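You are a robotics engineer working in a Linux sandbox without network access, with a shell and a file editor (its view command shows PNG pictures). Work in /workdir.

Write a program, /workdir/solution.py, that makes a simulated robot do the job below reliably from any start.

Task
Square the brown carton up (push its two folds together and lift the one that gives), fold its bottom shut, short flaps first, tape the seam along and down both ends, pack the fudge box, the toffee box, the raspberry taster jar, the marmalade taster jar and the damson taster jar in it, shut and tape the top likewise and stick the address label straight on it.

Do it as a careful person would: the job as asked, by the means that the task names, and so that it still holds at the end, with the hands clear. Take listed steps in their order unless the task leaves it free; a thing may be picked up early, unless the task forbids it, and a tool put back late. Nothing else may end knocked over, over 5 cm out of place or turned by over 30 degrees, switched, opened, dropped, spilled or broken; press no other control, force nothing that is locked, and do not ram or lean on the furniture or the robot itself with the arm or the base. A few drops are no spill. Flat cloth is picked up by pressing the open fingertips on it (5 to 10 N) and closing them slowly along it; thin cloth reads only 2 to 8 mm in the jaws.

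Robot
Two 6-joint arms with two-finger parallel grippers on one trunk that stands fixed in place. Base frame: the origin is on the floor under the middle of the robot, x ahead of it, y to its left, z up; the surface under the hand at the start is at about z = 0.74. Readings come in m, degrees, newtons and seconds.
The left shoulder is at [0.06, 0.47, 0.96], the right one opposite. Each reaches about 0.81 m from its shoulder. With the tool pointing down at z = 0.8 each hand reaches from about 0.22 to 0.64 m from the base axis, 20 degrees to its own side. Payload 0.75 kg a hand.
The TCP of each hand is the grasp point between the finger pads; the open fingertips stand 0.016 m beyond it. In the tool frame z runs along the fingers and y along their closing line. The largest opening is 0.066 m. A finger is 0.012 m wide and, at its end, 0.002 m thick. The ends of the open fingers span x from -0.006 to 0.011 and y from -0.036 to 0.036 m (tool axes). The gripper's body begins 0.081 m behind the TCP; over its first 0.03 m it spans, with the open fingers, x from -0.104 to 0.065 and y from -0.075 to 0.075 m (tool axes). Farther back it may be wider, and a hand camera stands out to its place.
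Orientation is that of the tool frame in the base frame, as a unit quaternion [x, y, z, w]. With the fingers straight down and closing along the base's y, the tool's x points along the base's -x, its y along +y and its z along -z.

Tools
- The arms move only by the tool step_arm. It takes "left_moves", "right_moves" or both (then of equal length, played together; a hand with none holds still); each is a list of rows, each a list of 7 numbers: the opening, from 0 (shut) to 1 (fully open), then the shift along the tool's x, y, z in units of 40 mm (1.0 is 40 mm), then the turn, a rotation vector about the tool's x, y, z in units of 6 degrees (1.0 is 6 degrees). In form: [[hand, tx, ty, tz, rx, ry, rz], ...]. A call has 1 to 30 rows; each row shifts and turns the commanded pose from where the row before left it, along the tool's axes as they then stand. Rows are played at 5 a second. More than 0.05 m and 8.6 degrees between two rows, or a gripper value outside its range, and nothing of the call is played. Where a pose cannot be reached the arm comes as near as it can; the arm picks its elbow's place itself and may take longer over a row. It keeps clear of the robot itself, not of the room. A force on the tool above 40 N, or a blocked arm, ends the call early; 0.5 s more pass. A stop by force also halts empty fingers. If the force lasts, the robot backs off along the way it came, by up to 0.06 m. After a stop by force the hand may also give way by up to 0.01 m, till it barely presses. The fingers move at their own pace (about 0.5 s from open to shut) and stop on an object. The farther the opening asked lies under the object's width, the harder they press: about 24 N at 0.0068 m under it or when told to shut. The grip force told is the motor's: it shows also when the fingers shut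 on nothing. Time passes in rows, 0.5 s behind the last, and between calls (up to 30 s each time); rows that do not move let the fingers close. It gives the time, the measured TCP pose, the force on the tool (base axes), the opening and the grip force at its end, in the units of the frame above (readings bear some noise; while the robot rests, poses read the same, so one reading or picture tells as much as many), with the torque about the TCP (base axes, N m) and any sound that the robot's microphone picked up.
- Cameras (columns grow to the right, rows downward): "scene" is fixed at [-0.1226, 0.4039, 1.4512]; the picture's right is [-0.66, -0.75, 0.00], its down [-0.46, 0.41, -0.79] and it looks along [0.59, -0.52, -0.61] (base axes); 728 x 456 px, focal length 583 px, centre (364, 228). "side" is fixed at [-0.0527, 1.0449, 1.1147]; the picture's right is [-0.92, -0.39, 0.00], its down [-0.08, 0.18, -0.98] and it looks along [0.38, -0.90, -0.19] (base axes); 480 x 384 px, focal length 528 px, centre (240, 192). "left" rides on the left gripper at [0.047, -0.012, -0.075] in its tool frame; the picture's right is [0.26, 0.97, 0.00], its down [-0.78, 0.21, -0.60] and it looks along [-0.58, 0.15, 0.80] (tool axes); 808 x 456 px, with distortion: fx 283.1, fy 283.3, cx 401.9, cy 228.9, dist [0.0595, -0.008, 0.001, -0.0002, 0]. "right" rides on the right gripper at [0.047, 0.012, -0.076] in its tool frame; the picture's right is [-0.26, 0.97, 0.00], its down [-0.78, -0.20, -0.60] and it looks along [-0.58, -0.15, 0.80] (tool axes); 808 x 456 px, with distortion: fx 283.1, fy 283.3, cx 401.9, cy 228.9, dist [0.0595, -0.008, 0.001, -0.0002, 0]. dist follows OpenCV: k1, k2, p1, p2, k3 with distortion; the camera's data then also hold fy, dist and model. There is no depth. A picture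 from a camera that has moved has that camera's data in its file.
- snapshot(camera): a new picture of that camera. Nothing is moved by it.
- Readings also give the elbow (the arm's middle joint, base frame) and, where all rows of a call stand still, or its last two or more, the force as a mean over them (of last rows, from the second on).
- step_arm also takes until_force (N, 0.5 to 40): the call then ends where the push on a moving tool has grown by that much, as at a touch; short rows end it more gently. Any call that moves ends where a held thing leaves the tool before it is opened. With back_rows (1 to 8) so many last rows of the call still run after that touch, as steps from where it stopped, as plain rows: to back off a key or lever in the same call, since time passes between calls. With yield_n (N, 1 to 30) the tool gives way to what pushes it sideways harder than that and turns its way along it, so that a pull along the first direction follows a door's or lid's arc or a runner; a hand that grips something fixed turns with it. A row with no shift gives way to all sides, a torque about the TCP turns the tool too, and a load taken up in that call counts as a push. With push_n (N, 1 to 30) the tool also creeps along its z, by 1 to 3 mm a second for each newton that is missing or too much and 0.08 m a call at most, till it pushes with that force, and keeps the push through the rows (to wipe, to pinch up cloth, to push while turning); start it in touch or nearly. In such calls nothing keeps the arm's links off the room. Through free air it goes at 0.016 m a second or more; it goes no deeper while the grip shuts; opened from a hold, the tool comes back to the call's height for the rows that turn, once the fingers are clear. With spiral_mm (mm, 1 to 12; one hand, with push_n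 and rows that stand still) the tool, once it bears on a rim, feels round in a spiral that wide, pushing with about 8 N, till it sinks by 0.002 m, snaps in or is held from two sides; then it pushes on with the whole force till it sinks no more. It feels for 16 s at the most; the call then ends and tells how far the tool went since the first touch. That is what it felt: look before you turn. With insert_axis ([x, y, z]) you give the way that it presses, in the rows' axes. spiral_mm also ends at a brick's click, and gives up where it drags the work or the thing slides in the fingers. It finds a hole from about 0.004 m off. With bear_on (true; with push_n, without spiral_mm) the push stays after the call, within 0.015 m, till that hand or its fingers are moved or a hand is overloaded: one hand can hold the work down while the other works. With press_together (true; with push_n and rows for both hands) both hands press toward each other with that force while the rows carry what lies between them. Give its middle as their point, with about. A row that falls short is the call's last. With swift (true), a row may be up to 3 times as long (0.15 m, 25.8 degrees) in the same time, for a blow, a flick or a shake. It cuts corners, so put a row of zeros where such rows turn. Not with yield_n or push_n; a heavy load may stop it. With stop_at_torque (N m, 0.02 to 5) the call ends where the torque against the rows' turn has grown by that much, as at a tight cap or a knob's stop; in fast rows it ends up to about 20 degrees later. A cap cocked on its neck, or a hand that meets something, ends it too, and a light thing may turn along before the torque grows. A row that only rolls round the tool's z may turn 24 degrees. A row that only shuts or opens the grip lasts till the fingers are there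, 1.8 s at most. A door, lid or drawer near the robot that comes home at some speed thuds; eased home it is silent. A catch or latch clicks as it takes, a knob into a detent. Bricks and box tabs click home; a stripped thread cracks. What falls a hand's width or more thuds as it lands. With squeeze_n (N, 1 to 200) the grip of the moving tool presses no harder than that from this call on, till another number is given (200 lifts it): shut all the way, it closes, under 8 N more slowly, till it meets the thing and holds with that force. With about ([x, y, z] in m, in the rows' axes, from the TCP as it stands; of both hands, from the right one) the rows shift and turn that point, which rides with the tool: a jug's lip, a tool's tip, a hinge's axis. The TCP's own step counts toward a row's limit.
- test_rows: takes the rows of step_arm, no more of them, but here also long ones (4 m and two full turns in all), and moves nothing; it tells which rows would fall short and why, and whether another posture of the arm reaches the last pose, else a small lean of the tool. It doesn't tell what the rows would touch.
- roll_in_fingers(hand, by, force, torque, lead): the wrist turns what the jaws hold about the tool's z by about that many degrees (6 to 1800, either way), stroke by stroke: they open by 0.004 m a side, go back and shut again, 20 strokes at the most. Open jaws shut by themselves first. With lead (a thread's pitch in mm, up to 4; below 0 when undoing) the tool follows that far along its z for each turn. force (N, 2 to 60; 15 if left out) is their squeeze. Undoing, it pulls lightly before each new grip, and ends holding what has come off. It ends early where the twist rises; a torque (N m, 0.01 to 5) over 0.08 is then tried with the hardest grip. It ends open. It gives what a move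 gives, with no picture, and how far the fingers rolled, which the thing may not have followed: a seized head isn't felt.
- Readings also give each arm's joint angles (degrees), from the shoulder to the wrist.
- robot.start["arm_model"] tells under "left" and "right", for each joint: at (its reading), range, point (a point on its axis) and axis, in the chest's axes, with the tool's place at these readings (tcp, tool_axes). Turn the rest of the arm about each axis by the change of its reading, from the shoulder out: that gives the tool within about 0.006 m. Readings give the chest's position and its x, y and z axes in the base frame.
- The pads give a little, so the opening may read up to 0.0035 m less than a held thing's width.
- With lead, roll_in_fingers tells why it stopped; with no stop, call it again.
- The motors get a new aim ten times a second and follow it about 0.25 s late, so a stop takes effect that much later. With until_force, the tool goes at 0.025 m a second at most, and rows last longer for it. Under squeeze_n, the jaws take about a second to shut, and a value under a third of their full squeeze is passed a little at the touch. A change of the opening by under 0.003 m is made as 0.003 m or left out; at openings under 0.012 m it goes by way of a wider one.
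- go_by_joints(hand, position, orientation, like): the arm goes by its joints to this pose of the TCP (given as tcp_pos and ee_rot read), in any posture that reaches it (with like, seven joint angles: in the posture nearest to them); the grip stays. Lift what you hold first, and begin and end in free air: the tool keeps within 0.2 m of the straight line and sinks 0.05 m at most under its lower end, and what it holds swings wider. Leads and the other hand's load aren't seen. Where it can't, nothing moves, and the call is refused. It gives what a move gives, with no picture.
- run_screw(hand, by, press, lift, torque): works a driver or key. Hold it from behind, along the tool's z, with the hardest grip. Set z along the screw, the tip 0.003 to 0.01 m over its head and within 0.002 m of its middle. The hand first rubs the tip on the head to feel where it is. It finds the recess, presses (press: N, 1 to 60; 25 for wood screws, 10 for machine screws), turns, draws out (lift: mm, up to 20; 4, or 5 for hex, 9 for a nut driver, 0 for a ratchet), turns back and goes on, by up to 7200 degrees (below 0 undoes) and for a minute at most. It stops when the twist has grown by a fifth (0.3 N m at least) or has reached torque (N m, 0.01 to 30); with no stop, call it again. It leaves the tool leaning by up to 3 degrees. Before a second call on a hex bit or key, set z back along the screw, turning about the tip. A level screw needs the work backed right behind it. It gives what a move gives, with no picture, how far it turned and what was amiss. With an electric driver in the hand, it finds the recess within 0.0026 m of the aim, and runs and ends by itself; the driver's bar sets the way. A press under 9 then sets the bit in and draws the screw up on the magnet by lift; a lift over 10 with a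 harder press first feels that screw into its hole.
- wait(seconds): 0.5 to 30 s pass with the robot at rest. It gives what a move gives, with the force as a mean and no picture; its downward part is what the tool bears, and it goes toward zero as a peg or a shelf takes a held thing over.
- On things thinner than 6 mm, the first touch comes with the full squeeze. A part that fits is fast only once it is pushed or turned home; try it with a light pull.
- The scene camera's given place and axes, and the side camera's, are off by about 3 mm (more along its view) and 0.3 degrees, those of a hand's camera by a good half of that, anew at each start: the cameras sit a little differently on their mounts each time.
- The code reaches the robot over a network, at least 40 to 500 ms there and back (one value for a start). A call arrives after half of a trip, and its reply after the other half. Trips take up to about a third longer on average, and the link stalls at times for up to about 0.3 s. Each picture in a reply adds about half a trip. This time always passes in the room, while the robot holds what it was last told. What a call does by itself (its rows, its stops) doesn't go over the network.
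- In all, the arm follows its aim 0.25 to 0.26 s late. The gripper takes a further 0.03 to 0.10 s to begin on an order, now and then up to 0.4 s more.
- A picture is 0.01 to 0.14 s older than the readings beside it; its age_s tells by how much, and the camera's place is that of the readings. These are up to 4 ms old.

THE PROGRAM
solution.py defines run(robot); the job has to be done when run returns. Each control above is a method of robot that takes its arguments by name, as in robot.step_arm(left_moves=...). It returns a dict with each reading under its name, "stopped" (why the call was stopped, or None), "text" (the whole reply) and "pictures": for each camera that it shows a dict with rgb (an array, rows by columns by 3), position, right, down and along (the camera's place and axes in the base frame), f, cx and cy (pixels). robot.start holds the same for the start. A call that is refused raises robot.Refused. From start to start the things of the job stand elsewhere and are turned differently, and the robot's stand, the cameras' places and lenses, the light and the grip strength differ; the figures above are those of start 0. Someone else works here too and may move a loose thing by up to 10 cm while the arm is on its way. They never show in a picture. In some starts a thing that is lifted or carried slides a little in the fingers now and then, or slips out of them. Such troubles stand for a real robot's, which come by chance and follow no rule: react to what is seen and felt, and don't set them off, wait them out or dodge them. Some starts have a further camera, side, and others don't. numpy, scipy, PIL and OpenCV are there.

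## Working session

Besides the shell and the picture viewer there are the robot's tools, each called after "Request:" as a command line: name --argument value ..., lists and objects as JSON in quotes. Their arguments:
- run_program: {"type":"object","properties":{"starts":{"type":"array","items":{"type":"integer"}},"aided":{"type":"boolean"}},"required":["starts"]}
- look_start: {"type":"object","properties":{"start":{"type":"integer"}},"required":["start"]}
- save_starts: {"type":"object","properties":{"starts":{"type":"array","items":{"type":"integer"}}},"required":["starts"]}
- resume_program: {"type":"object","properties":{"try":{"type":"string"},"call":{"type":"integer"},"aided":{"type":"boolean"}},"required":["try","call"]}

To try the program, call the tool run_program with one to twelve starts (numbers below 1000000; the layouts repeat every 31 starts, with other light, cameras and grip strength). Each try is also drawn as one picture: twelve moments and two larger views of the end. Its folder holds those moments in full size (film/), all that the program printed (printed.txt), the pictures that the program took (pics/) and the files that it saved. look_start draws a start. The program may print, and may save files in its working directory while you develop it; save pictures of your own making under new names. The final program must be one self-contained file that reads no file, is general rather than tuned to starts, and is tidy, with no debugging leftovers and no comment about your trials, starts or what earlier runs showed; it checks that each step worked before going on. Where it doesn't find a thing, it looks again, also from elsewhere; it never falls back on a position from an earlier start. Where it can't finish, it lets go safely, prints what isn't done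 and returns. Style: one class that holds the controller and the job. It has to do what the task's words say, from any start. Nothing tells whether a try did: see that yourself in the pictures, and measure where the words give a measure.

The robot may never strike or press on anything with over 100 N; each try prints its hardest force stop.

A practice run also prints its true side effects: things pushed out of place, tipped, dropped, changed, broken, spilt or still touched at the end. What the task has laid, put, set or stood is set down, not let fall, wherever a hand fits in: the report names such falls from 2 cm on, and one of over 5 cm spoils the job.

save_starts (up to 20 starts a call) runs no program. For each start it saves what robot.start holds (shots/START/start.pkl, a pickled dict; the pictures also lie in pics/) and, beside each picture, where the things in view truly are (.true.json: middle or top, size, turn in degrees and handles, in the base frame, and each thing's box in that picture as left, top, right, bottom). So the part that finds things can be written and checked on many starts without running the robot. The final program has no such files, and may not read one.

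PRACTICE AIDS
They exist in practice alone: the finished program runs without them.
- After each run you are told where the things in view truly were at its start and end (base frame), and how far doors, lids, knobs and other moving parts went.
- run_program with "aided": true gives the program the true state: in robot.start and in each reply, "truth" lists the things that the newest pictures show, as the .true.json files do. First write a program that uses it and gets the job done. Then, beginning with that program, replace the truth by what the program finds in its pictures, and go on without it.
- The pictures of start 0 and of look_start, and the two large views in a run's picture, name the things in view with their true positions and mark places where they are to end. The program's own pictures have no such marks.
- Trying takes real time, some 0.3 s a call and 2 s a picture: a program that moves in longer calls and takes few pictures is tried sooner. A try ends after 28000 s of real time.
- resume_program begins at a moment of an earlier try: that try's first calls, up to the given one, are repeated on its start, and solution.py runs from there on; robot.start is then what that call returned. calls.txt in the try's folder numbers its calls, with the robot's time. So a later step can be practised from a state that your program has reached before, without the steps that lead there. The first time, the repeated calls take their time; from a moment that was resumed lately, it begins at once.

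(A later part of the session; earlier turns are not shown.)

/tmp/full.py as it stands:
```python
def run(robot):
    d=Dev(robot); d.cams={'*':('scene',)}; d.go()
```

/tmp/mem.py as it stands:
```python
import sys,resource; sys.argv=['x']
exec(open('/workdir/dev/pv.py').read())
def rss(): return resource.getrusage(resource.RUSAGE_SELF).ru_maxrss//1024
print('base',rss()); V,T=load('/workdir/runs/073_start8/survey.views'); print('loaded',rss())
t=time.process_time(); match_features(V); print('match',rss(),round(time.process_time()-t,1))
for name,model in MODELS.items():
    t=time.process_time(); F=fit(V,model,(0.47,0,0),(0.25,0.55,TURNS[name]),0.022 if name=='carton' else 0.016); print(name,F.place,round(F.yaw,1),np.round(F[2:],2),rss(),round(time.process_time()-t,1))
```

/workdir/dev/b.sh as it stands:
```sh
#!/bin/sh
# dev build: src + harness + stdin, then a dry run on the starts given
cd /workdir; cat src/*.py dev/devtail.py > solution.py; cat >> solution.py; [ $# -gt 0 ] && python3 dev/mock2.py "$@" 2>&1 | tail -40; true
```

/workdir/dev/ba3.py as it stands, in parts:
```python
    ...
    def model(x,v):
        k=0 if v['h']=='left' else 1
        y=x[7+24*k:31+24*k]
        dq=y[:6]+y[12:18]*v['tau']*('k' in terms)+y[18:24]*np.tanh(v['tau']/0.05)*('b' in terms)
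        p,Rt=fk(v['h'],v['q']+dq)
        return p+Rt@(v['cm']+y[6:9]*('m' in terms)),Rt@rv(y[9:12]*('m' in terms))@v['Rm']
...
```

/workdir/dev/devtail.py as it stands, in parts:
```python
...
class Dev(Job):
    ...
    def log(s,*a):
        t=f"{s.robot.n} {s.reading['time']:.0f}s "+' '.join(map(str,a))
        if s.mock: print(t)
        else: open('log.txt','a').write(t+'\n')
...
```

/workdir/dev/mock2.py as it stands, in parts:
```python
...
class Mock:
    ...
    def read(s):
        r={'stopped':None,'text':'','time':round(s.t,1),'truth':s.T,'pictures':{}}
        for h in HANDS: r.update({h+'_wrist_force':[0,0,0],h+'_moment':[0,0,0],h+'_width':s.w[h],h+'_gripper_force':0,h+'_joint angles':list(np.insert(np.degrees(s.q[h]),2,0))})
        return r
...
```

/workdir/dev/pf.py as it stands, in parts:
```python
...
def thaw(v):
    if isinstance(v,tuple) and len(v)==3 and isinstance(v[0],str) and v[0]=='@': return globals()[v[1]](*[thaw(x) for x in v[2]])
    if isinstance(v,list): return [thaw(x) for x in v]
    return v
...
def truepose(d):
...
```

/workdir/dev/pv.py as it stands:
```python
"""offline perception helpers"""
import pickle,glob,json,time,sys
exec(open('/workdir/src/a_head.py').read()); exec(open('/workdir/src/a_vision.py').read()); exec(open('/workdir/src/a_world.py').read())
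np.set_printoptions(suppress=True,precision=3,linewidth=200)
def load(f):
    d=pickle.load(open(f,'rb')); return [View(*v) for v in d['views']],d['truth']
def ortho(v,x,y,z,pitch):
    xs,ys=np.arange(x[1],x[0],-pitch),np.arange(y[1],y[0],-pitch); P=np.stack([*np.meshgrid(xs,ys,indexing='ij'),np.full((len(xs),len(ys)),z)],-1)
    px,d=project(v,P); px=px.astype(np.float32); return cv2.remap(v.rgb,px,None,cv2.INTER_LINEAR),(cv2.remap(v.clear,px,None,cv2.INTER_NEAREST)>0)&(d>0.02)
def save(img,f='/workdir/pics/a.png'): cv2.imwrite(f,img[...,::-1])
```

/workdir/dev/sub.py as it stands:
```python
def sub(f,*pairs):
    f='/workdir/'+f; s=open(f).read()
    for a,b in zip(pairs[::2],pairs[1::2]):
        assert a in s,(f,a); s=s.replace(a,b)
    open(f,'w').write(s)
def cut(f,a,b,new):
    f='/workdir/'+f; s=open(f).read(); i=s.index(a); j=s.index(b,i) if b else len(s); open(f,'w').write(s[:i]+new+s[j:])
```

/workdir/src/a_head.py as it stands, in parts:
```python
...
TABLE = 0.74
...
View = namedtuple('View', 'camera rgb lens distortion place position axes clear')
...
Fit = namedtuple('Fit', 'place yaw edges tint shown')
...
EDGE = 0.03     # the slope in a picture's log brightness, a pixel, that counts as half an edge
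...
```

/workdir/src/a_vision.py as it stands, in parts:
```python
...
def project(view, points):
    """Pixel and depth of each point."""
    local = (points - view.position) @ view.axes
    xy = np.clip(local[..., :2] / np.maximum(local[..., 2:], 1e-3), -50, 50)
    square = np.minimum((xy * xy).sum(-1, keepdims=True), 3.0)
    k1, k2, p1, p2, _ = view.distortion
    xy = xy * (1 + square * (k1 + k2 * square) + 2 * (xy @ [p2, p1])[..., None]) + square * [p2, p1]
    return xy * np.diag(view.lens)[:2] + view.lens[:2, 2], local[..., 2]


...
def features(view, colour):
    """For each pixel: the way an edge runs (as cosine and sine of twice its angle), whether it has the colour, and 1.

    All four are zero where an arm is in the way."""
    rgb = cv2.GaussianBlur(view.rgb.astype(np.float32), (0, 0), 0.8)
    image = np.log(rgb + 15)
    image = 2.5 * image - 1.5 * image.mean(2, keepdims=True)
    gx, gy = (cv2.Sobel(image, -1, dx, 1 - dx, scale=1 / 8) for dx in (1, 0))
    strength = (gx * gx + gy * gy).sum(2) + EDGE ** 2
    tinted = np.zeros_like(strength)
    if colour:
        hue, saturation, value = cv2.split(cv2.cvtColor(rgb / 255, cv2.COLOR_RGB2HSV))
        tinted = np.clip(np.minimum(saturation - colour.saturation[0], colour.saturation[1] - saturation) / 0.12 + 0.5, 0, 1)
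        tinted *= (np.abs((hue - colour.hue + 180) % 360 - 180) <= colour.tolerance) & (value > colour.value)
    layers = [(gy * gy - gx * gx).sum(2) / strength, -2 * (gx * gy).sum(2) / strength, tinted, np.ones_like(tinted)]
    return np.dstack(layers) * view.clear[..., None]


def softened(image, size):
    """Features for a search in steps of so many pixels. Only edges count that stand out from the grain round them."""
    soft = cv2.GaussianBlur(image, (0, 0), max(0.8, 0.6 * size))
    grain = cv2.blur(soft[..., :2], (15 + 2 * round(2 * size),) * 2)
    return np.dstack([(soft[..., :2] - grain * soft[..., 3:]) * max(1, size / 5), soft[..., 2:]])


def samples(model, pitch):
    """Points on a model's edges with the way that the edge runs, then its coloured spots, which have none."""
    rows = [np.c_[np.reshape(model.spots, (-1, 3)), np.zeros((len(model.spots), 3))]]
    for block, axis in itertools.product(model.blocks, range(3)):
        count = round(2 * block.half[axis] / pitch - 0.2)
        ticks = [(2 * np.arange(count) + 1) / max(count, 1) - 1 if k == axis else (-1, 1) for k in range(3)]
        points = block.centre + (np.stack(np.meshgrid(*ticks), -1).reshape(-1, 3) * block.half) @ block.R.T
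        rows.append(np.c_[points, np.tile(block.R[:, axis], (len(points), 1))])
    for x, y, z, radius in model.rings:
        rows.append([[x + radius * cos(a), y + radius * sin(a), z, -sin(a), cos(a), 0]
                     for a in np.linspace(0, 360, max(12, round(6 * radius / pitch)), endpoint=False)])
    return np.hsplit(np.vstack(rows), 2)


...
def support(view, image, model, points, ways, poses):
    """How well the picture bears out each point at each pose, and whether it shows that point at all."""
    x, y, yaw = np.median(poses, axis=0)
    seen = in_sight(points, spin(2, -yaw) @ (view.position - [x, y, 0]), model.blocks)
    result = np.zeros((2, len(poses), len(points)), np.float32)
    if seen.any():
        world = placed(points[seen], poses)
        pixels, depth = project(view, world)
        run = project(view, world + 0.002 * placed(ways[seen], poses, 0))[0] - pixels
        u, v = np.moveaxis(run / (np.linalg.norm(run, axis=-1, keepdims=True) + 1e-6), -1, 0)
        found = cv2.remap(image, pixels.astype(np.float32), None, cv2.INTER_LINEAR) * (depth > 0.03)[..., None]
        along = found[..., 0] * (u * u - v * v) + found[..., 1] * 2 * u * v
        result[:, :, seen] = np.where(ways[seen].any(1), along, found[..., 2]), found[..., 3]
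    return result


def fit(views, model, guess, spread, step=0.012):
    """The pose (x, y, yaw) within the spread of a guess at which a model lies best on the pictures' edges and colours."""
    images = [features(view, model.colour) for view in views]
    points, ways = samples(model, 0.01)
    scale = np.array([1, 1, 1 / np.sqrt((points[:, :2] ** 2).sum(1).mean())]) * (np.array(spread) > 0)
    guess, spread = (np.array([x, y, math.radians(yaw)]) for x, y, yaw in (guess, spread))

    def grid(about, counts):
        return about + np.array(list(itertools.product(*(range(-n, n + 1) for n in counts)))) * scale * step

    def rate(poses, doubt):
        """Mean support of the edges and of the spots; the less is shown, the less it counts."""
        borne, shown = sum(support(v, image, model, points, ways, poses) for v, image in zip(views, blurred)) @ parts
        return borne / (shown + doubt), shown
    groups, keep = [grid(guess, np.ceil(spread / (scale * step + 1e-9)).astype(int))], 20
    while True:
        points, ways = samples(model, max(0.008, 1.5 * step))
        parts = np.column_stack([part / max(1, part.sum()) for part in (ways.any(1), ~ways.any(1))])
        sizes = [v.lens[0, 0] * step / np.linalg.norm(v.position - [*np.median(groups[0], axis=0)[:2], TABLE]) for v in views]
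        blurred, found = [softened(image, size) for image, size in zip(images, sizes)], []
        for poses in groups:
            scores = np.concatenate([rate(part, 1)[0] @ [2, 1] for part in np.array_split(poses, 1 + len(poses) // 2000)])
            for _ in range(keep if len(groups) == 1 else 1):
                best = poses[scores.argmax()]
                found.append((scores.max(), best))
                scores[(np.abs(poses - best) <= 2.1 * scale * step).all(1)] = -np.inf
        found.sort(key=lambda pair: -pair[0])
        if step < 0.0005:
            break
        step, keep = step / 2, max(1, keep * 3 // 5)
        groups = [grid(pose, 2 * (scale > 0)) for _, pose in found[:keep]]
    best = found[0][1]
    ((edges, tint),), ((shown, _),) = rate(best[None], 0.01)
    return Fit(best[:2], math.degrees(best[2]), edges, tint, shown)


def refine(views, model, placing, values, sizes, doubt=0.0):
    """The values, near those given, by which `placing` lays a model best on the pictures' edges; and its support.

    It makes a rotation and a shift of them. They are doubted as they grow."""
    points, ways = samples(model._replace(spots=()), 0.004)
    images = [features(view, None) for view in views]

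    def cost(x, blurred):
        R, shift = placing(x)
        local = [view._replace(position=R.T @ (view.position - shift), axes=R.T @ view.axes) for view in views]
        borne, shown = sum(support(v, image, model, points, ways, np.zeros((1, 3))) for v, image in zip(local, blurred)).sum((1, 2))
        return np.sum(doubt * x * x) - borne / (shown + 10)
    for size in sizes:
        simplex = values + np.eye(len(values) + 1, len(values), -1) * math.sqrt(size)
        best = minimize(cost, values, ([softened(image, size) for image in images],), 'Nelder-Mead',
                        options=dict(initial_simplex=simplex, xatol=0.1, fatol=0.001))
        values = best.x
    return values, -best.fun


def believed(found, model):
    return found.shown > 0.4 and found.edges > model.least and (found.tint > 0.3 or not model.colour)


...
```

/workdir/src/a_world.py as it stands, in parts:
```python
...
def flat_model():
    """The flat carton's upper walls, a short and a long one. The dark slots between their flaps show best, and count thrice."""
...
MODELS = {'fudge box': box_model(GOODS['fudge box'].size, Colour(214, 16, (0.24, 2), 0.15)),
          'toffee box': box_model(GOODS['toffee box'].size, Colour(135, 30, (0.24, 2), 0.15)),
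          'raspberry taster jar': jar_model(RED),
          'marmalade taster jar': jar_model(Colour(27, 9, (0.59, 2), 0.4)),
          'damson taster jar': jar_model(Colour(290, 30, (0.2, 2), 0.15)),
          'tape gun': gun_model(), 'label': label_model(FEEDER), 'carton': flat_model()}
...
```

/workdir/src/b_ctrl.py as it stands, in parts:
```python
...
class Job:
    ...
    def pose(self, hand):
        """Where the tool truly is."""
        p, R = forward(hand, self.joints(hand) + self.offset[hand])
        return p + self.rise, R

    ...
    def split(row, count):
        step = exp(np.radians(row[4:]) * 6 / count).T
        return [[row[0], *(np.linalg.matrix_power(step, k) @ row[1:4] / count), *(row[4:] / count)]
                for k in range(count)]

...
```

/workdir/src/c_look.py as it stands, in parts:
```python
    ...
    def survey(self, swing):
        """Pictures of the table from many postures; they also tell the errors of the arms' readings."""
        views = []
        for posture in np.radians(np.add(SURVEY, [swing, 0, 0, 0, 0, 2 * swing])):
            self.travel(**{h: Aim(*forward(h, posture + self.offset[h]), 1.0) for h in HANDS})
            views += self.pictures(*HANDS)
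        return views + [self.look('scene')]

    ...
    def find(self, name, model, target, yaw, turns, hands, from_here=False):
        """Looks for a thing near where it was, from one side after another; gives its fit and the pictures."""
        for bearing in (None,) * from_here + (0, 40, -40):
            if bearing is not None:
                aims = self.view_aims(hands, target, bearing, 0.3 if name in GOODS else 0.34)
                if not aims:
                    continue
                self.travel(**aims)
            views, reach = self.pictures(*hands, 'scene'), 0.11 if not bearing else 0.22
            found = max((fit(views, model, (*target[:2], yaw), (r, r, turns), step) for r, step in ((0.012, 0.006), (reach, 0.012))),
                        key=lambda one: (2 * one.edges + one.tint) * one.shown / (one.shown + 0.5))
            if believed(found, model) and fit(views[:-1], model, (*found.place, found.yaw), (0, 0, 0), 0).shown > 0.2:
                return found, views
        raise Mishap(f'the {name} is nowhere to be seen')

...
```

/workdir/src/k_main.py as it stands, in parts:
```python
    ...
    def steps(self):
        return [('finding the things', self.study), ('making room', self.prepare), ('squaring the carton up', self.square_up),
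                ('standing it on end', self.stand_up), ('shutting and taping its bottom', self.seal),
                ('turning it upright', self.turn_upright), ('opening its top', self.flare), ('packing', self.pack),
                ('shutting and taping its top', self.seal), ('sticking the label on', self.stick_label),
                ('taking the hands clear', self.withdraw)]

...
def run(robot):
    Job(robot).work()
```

```bash
cd /workdir && export OMP_NUM_THREADS=1 OPENBLAS_NUM_THREADS=1; mkdir -p bak && tar czf bak/src_073.tgz src dev/*.py; python3 - <<'E'
exec(open('dev/sub.py').read())
cut('src/a_vision.py','def softened(image, size):','def samples(','''def softened(image, size):
    """Features for a search in steps of so many pixels. Only edges count that stand out from the grain round them."""
    shrink = max(1, int(size / 2.5))
    soft = cv2.resize(image, None, fx=1 / shrink, fy=1 / shrink, interpolation=cv2.INTER_AREA)
    soft = cv2.GaussianBlur(soft, (0, 0), max(0.8, 0.56 * size / shrink))
    cosine, sine, tinted, shown = cv2.split(soft)
    window, gain = (1 + 2 * round((7 + 2 * size) / shrink),) * 2, max(1.0, float(size) / 5)
    return cv2.merge([(way - cv2.blur(way, window) * shown) * gain for way in (cosine, sine)] + [tinted, shown])


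''')
sub('src/a_vision.py','''        found = cv2.remap(image, pixels.astype(np.float32), None, cv2.INTER_LINEAR) * (depth > 0.03)[..., None]''',
'''        pixels = ((pixels + 0.5) / round(len(view.rgb) / len(image)) - 0.5).astype(np.float32)
        found = cv2.remap(image, pixels, None, cv2.INTER_LINEAR) * (depth > 0.03)[..., None]''',
'''    local = (points - view.position) @ view.axes
    xy = np.clip(local[..., :2] / np.maximum(local[..., 2:], 1e-3), -50, 50)
    square = np.minimum((xy * xy).sum(-1, keepdims=True), 3.0)
    k1, k2, p1, p2, _ = view.distortion
    xy = xy * (1 + square * (k1 + k2 * square) + 2 * (xy @ [p2, p1])[..., None]) + square * [p2, p1]
    return xy * np.diag(view.lens)[:2] + view.lens[:2, 2], local[..., 2]''',
'''    x, y, depth = np.tensordot(view.axes.T.astype(np.float32), (points - view.position).astype(np.float32), (1, -1))
    x, y = (np.clip(v / np.maximum(depth, 1e-3), -50, 50) for v in (x, y))
    (k1, k2, p1, p2, _), ((fx, _, cx), (_, fy, cy), _) = view.distortion.tolist(), view.lens.tolist()
    square = np.minimum(x * x + y * y, 3.0)
    bulge = 1 + square * (k1 + k2 * square) + 2 * (x * p2 + y * p1)
    return np.stack([(x * bulge + square * p2) * fx + cx, (y * bulge + square * p1) * fy + cy], -1), depth''',
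'''        u, v = np.moveaxis(run / (np.linalg.norm(run, axis=-1, keepdims=True) + 1e-6), -1, 0)''','''        u, v = run[..., 0], run[..., 1]''',
'''        along = found[..., 0] * (u * u - v * v) + found[..., 1] * 2 * u * v''','''        along = (found[..., 0] * (u * u - v * v) + found[..., 1] * 2 * u * v) / (u * u + v * v + 1e-9)''',
'''    rgb = cv2.GaussianBlur(view.rgb.astype(np.float32), (0, 0), 0.8)
    image = np.log(rgb + 15)
    image = 2.5 * image - 1.5 * image.mean(2, keepdims=True)
    gx, gy = (cv2.Sobel(image, -1, dx, 1 - dx, scale=1 / 8) for dx in (1, 0))
    strength = (gx * gx + gy * gy).sum(2) + EDGE ** 2
''','''    rgb = cv2.GaussianBlur(view.rgb.astype(np.float32), (0, 0), 0.8)
    image = cv2.transform(cv2.log(rgb + 15), 2.5 * np.eye(3) - 0.5)
    gx, gy = (cv2.Sobel(image, -1, dx, 1 - dx, scale=1 / 8) for dx in (1, 0))
    xx, yy, xy = (cv2.transform(product, np.ones((1, 3))) for product in (gx * gx, gy * gy, gx * gy))
    strength = xx + yy + EDGE ** 2
''','''    layers = [(gy * gy - gx * gx).sum(2) / strength, -2 * (gx * gy).sum(2) / strength, tinted, np.ones_like(tinted)]
    return np.dstack(layers) * view.clear[..., None]''','''    return cv2.merge([layer * view.clear for layer in ((yy - xx) / strength, -2 * xy / strength, tinted, np.ones_like(tinted))])''')
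cut('src/a_vision.py','def fit(views','def refine(','''def fit(views, model, guess, spread, step=0.012):
    """The pose (x, y, yaw) within the spread of a guess at which a model lies best on the pictures' edges and colours.

    The best poses of a coarse search, and the guess itself, are followed up in ever finer steps."""
    images = [features(view, model.colour).astype(np.float16) for view in views]
    points, _ = samples(model, 0.01)
    scale = np.array([1, 1, 1 / np.sqrt((points[:, :2] ** 2).sum(1).mean())]) * (np.array(spread) > 0)
    guess, spread = (np.array([x, y, math.radians(yaw)]) for x, y, yaw in (guess, spread))

    def grid(about, counts):
        return about + np.array(list(itertools.product(*(range(-n, n + 1) for n in counts)))) * scale * step

    def tally(groups):
        """For each pose of each group: the support of the edges and of the spots, and how much of both is shown."""
        points, ways = samples(model, max(0.008, 1.5 * step))
        parts = np.column_stack([part / max(1, part.sum()) for part in (ways.any(1), ~ways.any(1))]).astype(np.float32)
        sums = [np.zeros((2, len(poses), 2)) for poses in groups]
        for view, image in zip(views, images):
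            distance = np.linalg.norm(view.position - [*np.median(groups[0], axis=0)[:2], TABLE])
            image = softened(image.astype(np.float32), view.lens[0, 0] * step / distance)
            for poses, total in zip(groups, sums):
                for k in range(0, len(poses), 500):
                    total[:, k:k + 500] += support(view, image, model, points, ways, poses[k:k + 500]) @ parts
        return sums
    groups, keep, own = [grid(guess, np.ceil(spread / (scale * step + 1e-9)).astype(int))], 20, guess
    while True:
        found = []
        for poses, (borne, shown) in zip(groups, tally(groups)):
            scores = borne / (shown + 1) @ [2, 1]
            for _ in range(keep if len(groups) == 1 else 1):
                best = scores.argmax()
                found.append((scores[best], poses[best], *borne[best] / (shown[best] + 0.01), shown[best, 0]))
                scores[(np.abs(poses - poses[best]) <= 2.1 * scale * step).all(1)] = -np.inf
        own = found[-1][1] if len(groups) > 1 else own
        found.sort(key=lambda entry: -entry[0])
        if step < 0.0005:
            _, pose, *quality = found[0]
            return Fit(pose[:2], math.degrees(pose[2]), *quality)
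        step, keep = step / 2, max(1, keep * 3 // 5)
        groups = [grid(pose, 2 * (scale > 0)) for pose in [entry[1] for entry in found[:keep]] + [own]]


''')
cut('src/c_look.py','            found = max((fit(views','            if believed(found, model) and','''            found = fit(views, model, (*target[:2], yaw), (reach, reach, turns))
''')
E
python3 /tmp/mem.py; cat > /tmp/prof.py <<'E'
import sys,cProfile,pstats; sys.argv=['x']
exec(open('/workdir/dev/pv.py').read()); V,T=load('/workdir/runs/073_start8/survey.views')
cProfile.run("fit(V,MODELS['fudge box'],(0.47,0,0),(0.25,0.55,90),0.016)",'/tmp/p'); pstats.Stats('/tmp/p').sort_stats('tottime').print_stats(8)
E
python3 /tmp/prof.py | tail -13 | cut -c1-130
```

```text
base 113
loaded 140
match 237 5.0
fudge box [ 0.673 -0.129] -109.5 [ 0.39  0.71 10.72] 250 3.3
toffee box [ 0.667 -0.253] -72.3 [ 0.4   0.61 10.69] 253 3.5
raspberry taster jar [0.348 0.056] 0.0 [0.46 0.93 7.79] 253 2.2
marmalade taster jar [0.504 0.059] 0.0 [ 0.42  0.81 13.2 ] 253 2.1
damson taster jar [0.479 0.143] 0.0 [ 0.5   0.91 11.58] 253 2.3
tape gun [ 0.497 -0.434] 0.9 [0.33 0.9  6.03] 253 5.2
label [0.648 0.1  ] -39.0 [ 0.53  0.99 12.02] 254 3.6
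carton [ 0.494 -0.178] 1.9 [0.29 1.   7.95] 254 6.7
   List reduced from 172 to 8 due to restriction <8>

   ncalls  tottime  percall  cumtime  percall filename:lineno(function)
    13175    0.486    0.000    0.486    0.000 {method 'astype' of 'numpy.ndarray' objects}
     2888    0.327    0.000    0.587    0.000 <string>:7(project)
      152    0.287    0.002    0.287    0.002 {GaussianBlur}
     1444    0.277    0.000    1.447    0.001 <string>:95(support)
     2888    0.177    0.000    0.237    0.000 <string>:88(placed)
     1444    0.148    0.000    0.148    0.000 {remap}
      266    0.132    0.000    0.132    0.000 {blur}
       19    0.132    0.007    0.261    0.014 <string>:37(features)
```

```bash
cd /workdir && export OMP_NUM_THREADS=1 OPENBLAS_NUM_THREADS=1; cat > /tmp/reg.py <<'E'
import sys; sys.argv=['x']
exec(open('/workdir/dev/pf.py').read().split("if __name__")[0])
t0=time.process_time(); n=0
for f in sorted(glob.glob('/workdir/runs/071_start20/find0[0-3]*.views'))+sorted(glob.glob('/workdir/runs/068_start0/find*.views'))[::3]:
    d=pickle.load(open(f,'rb')); tr=truepose(d)
    if not tr or d['kind']=='tube': continue
    V=[View(*v) for v in d['views']]; m=flat_model() if d['kind']=='flat' else thaw(d['model']); t,y,tu=d['guess']; F=fit(V,m,(*t[:2],y),(0.11,0.11,tu)); n+=1
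    print(d['name'][:3]+d['kind'][:2],np.round((F.place-tr[0])*1000).astype(int),round(float(F.edges),2),end='; ')
print(n,time.process_time()-t0)
E
python3 /tmp/reg.py; rm -rf runs/073_* runs/0[0-5]*/pics runs/06[0-7]*/pics; sh dev/b.sh 0 < /tmp/full.py
```

```text
ras [-1 -3] 0.54; ras [-1 -4] 0.4; mar [-2 -1] 0.51; mar [-1 -1] 0.39; carfl [ 4 -2] 0.26; carfl [ 3 -2] 0.25; tof [7 2] 0.49; tof [8 2] 0.5; tof [ 3 -3] 0.42; tof [ 3 -4] 0.34; fud [2 2] 0.4; fud [1 2] 0.37; fud [1 1] 0.44; fud [2 0] 0.44; carfl [ 3 -2] 0.24; carfl [ 4 -2] 0.28; carst [ 2 -4] 0.22; carst [ 7 -3] 0.2; tap [13 -1] 0.36; tap [14  0] 0.33; tap [-1  2] 0.36; carst [ 2 -1] 0.23; carst [0 1] 0.26; tof [-2  1] 0.45; fud [-1  0] 0.28; mar [-2  2] 0.32; ras [1 4] 0.38; ras [0 2] 0.53; carst [0 0] 0.26; carst [ 1 -1] 0.25; carst [-1 -1] 0.24; tap [-1  2] 0.36; 32 15.348465876
0 done 11 938 s swing 0 1 0.75 DBG label [0. 0.] 0.0 carries 3
```

```bash
cd /workdir; ls; wc -l src/*.py solution.py; cat /tmp/full.py
```

```text
__pycache__
bak
ck
dev
pics
runs
shots
solution.py
src
start0
   219 src/a_head.py
   197 src/a_vision.py
   108 src/a_world.py
   227 src/b_ctrl.py
   189 src/c_look.py
   214 src/d_goods.py
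   192 src/e_carton.py
    84 src/f_shut.py
   170 src/g_tape.py
   117 src/h_turn.py
    20 src/i_pack.py
    95 src/j_label.py
    94 src/k_main.py
  2112 solution.py
  4038 total
def run(robot):
    d=Dev(robot); d.cams={'*':('scene',)}; d.go()
```

```bash
cd /workdir; tail -5 solution.py; ls runs | tail; df -h . | tail -1; free -m; ps aux | grep python | head
```

```text
            s.log('WARN failed',s.stage,s.tag,traceback.format_exc() if not isinstance(e,(Mishap,Stop)) else f"{e} @ {[f.name for f in traceback.extract_tb(e.__traceback__)][-4:]}"); print('failed',s.stage,s.tag,repr(e)); s.snap('scene','left','right')
    tries=3; budget=7
class Stop(BaseException): pass
def run(robot):
    d=Dev(robot); d.cams={'*':('scene',)}; d.go()
066_start24
067_start0
068_start0
069_start0
070_start0
071_start12
071_start20
071_start24
071_start6
072_start24
/dev/vda        252G  4.1G   78G   5% /
               total        used        free      shared  buff/cache   available
Mem:            3984         359        3394          13         455        3625
Swap:              0           0           0
agent    20716  0.0  0.0   4320  2668 ?        S    16:51   0:00 grep python
```

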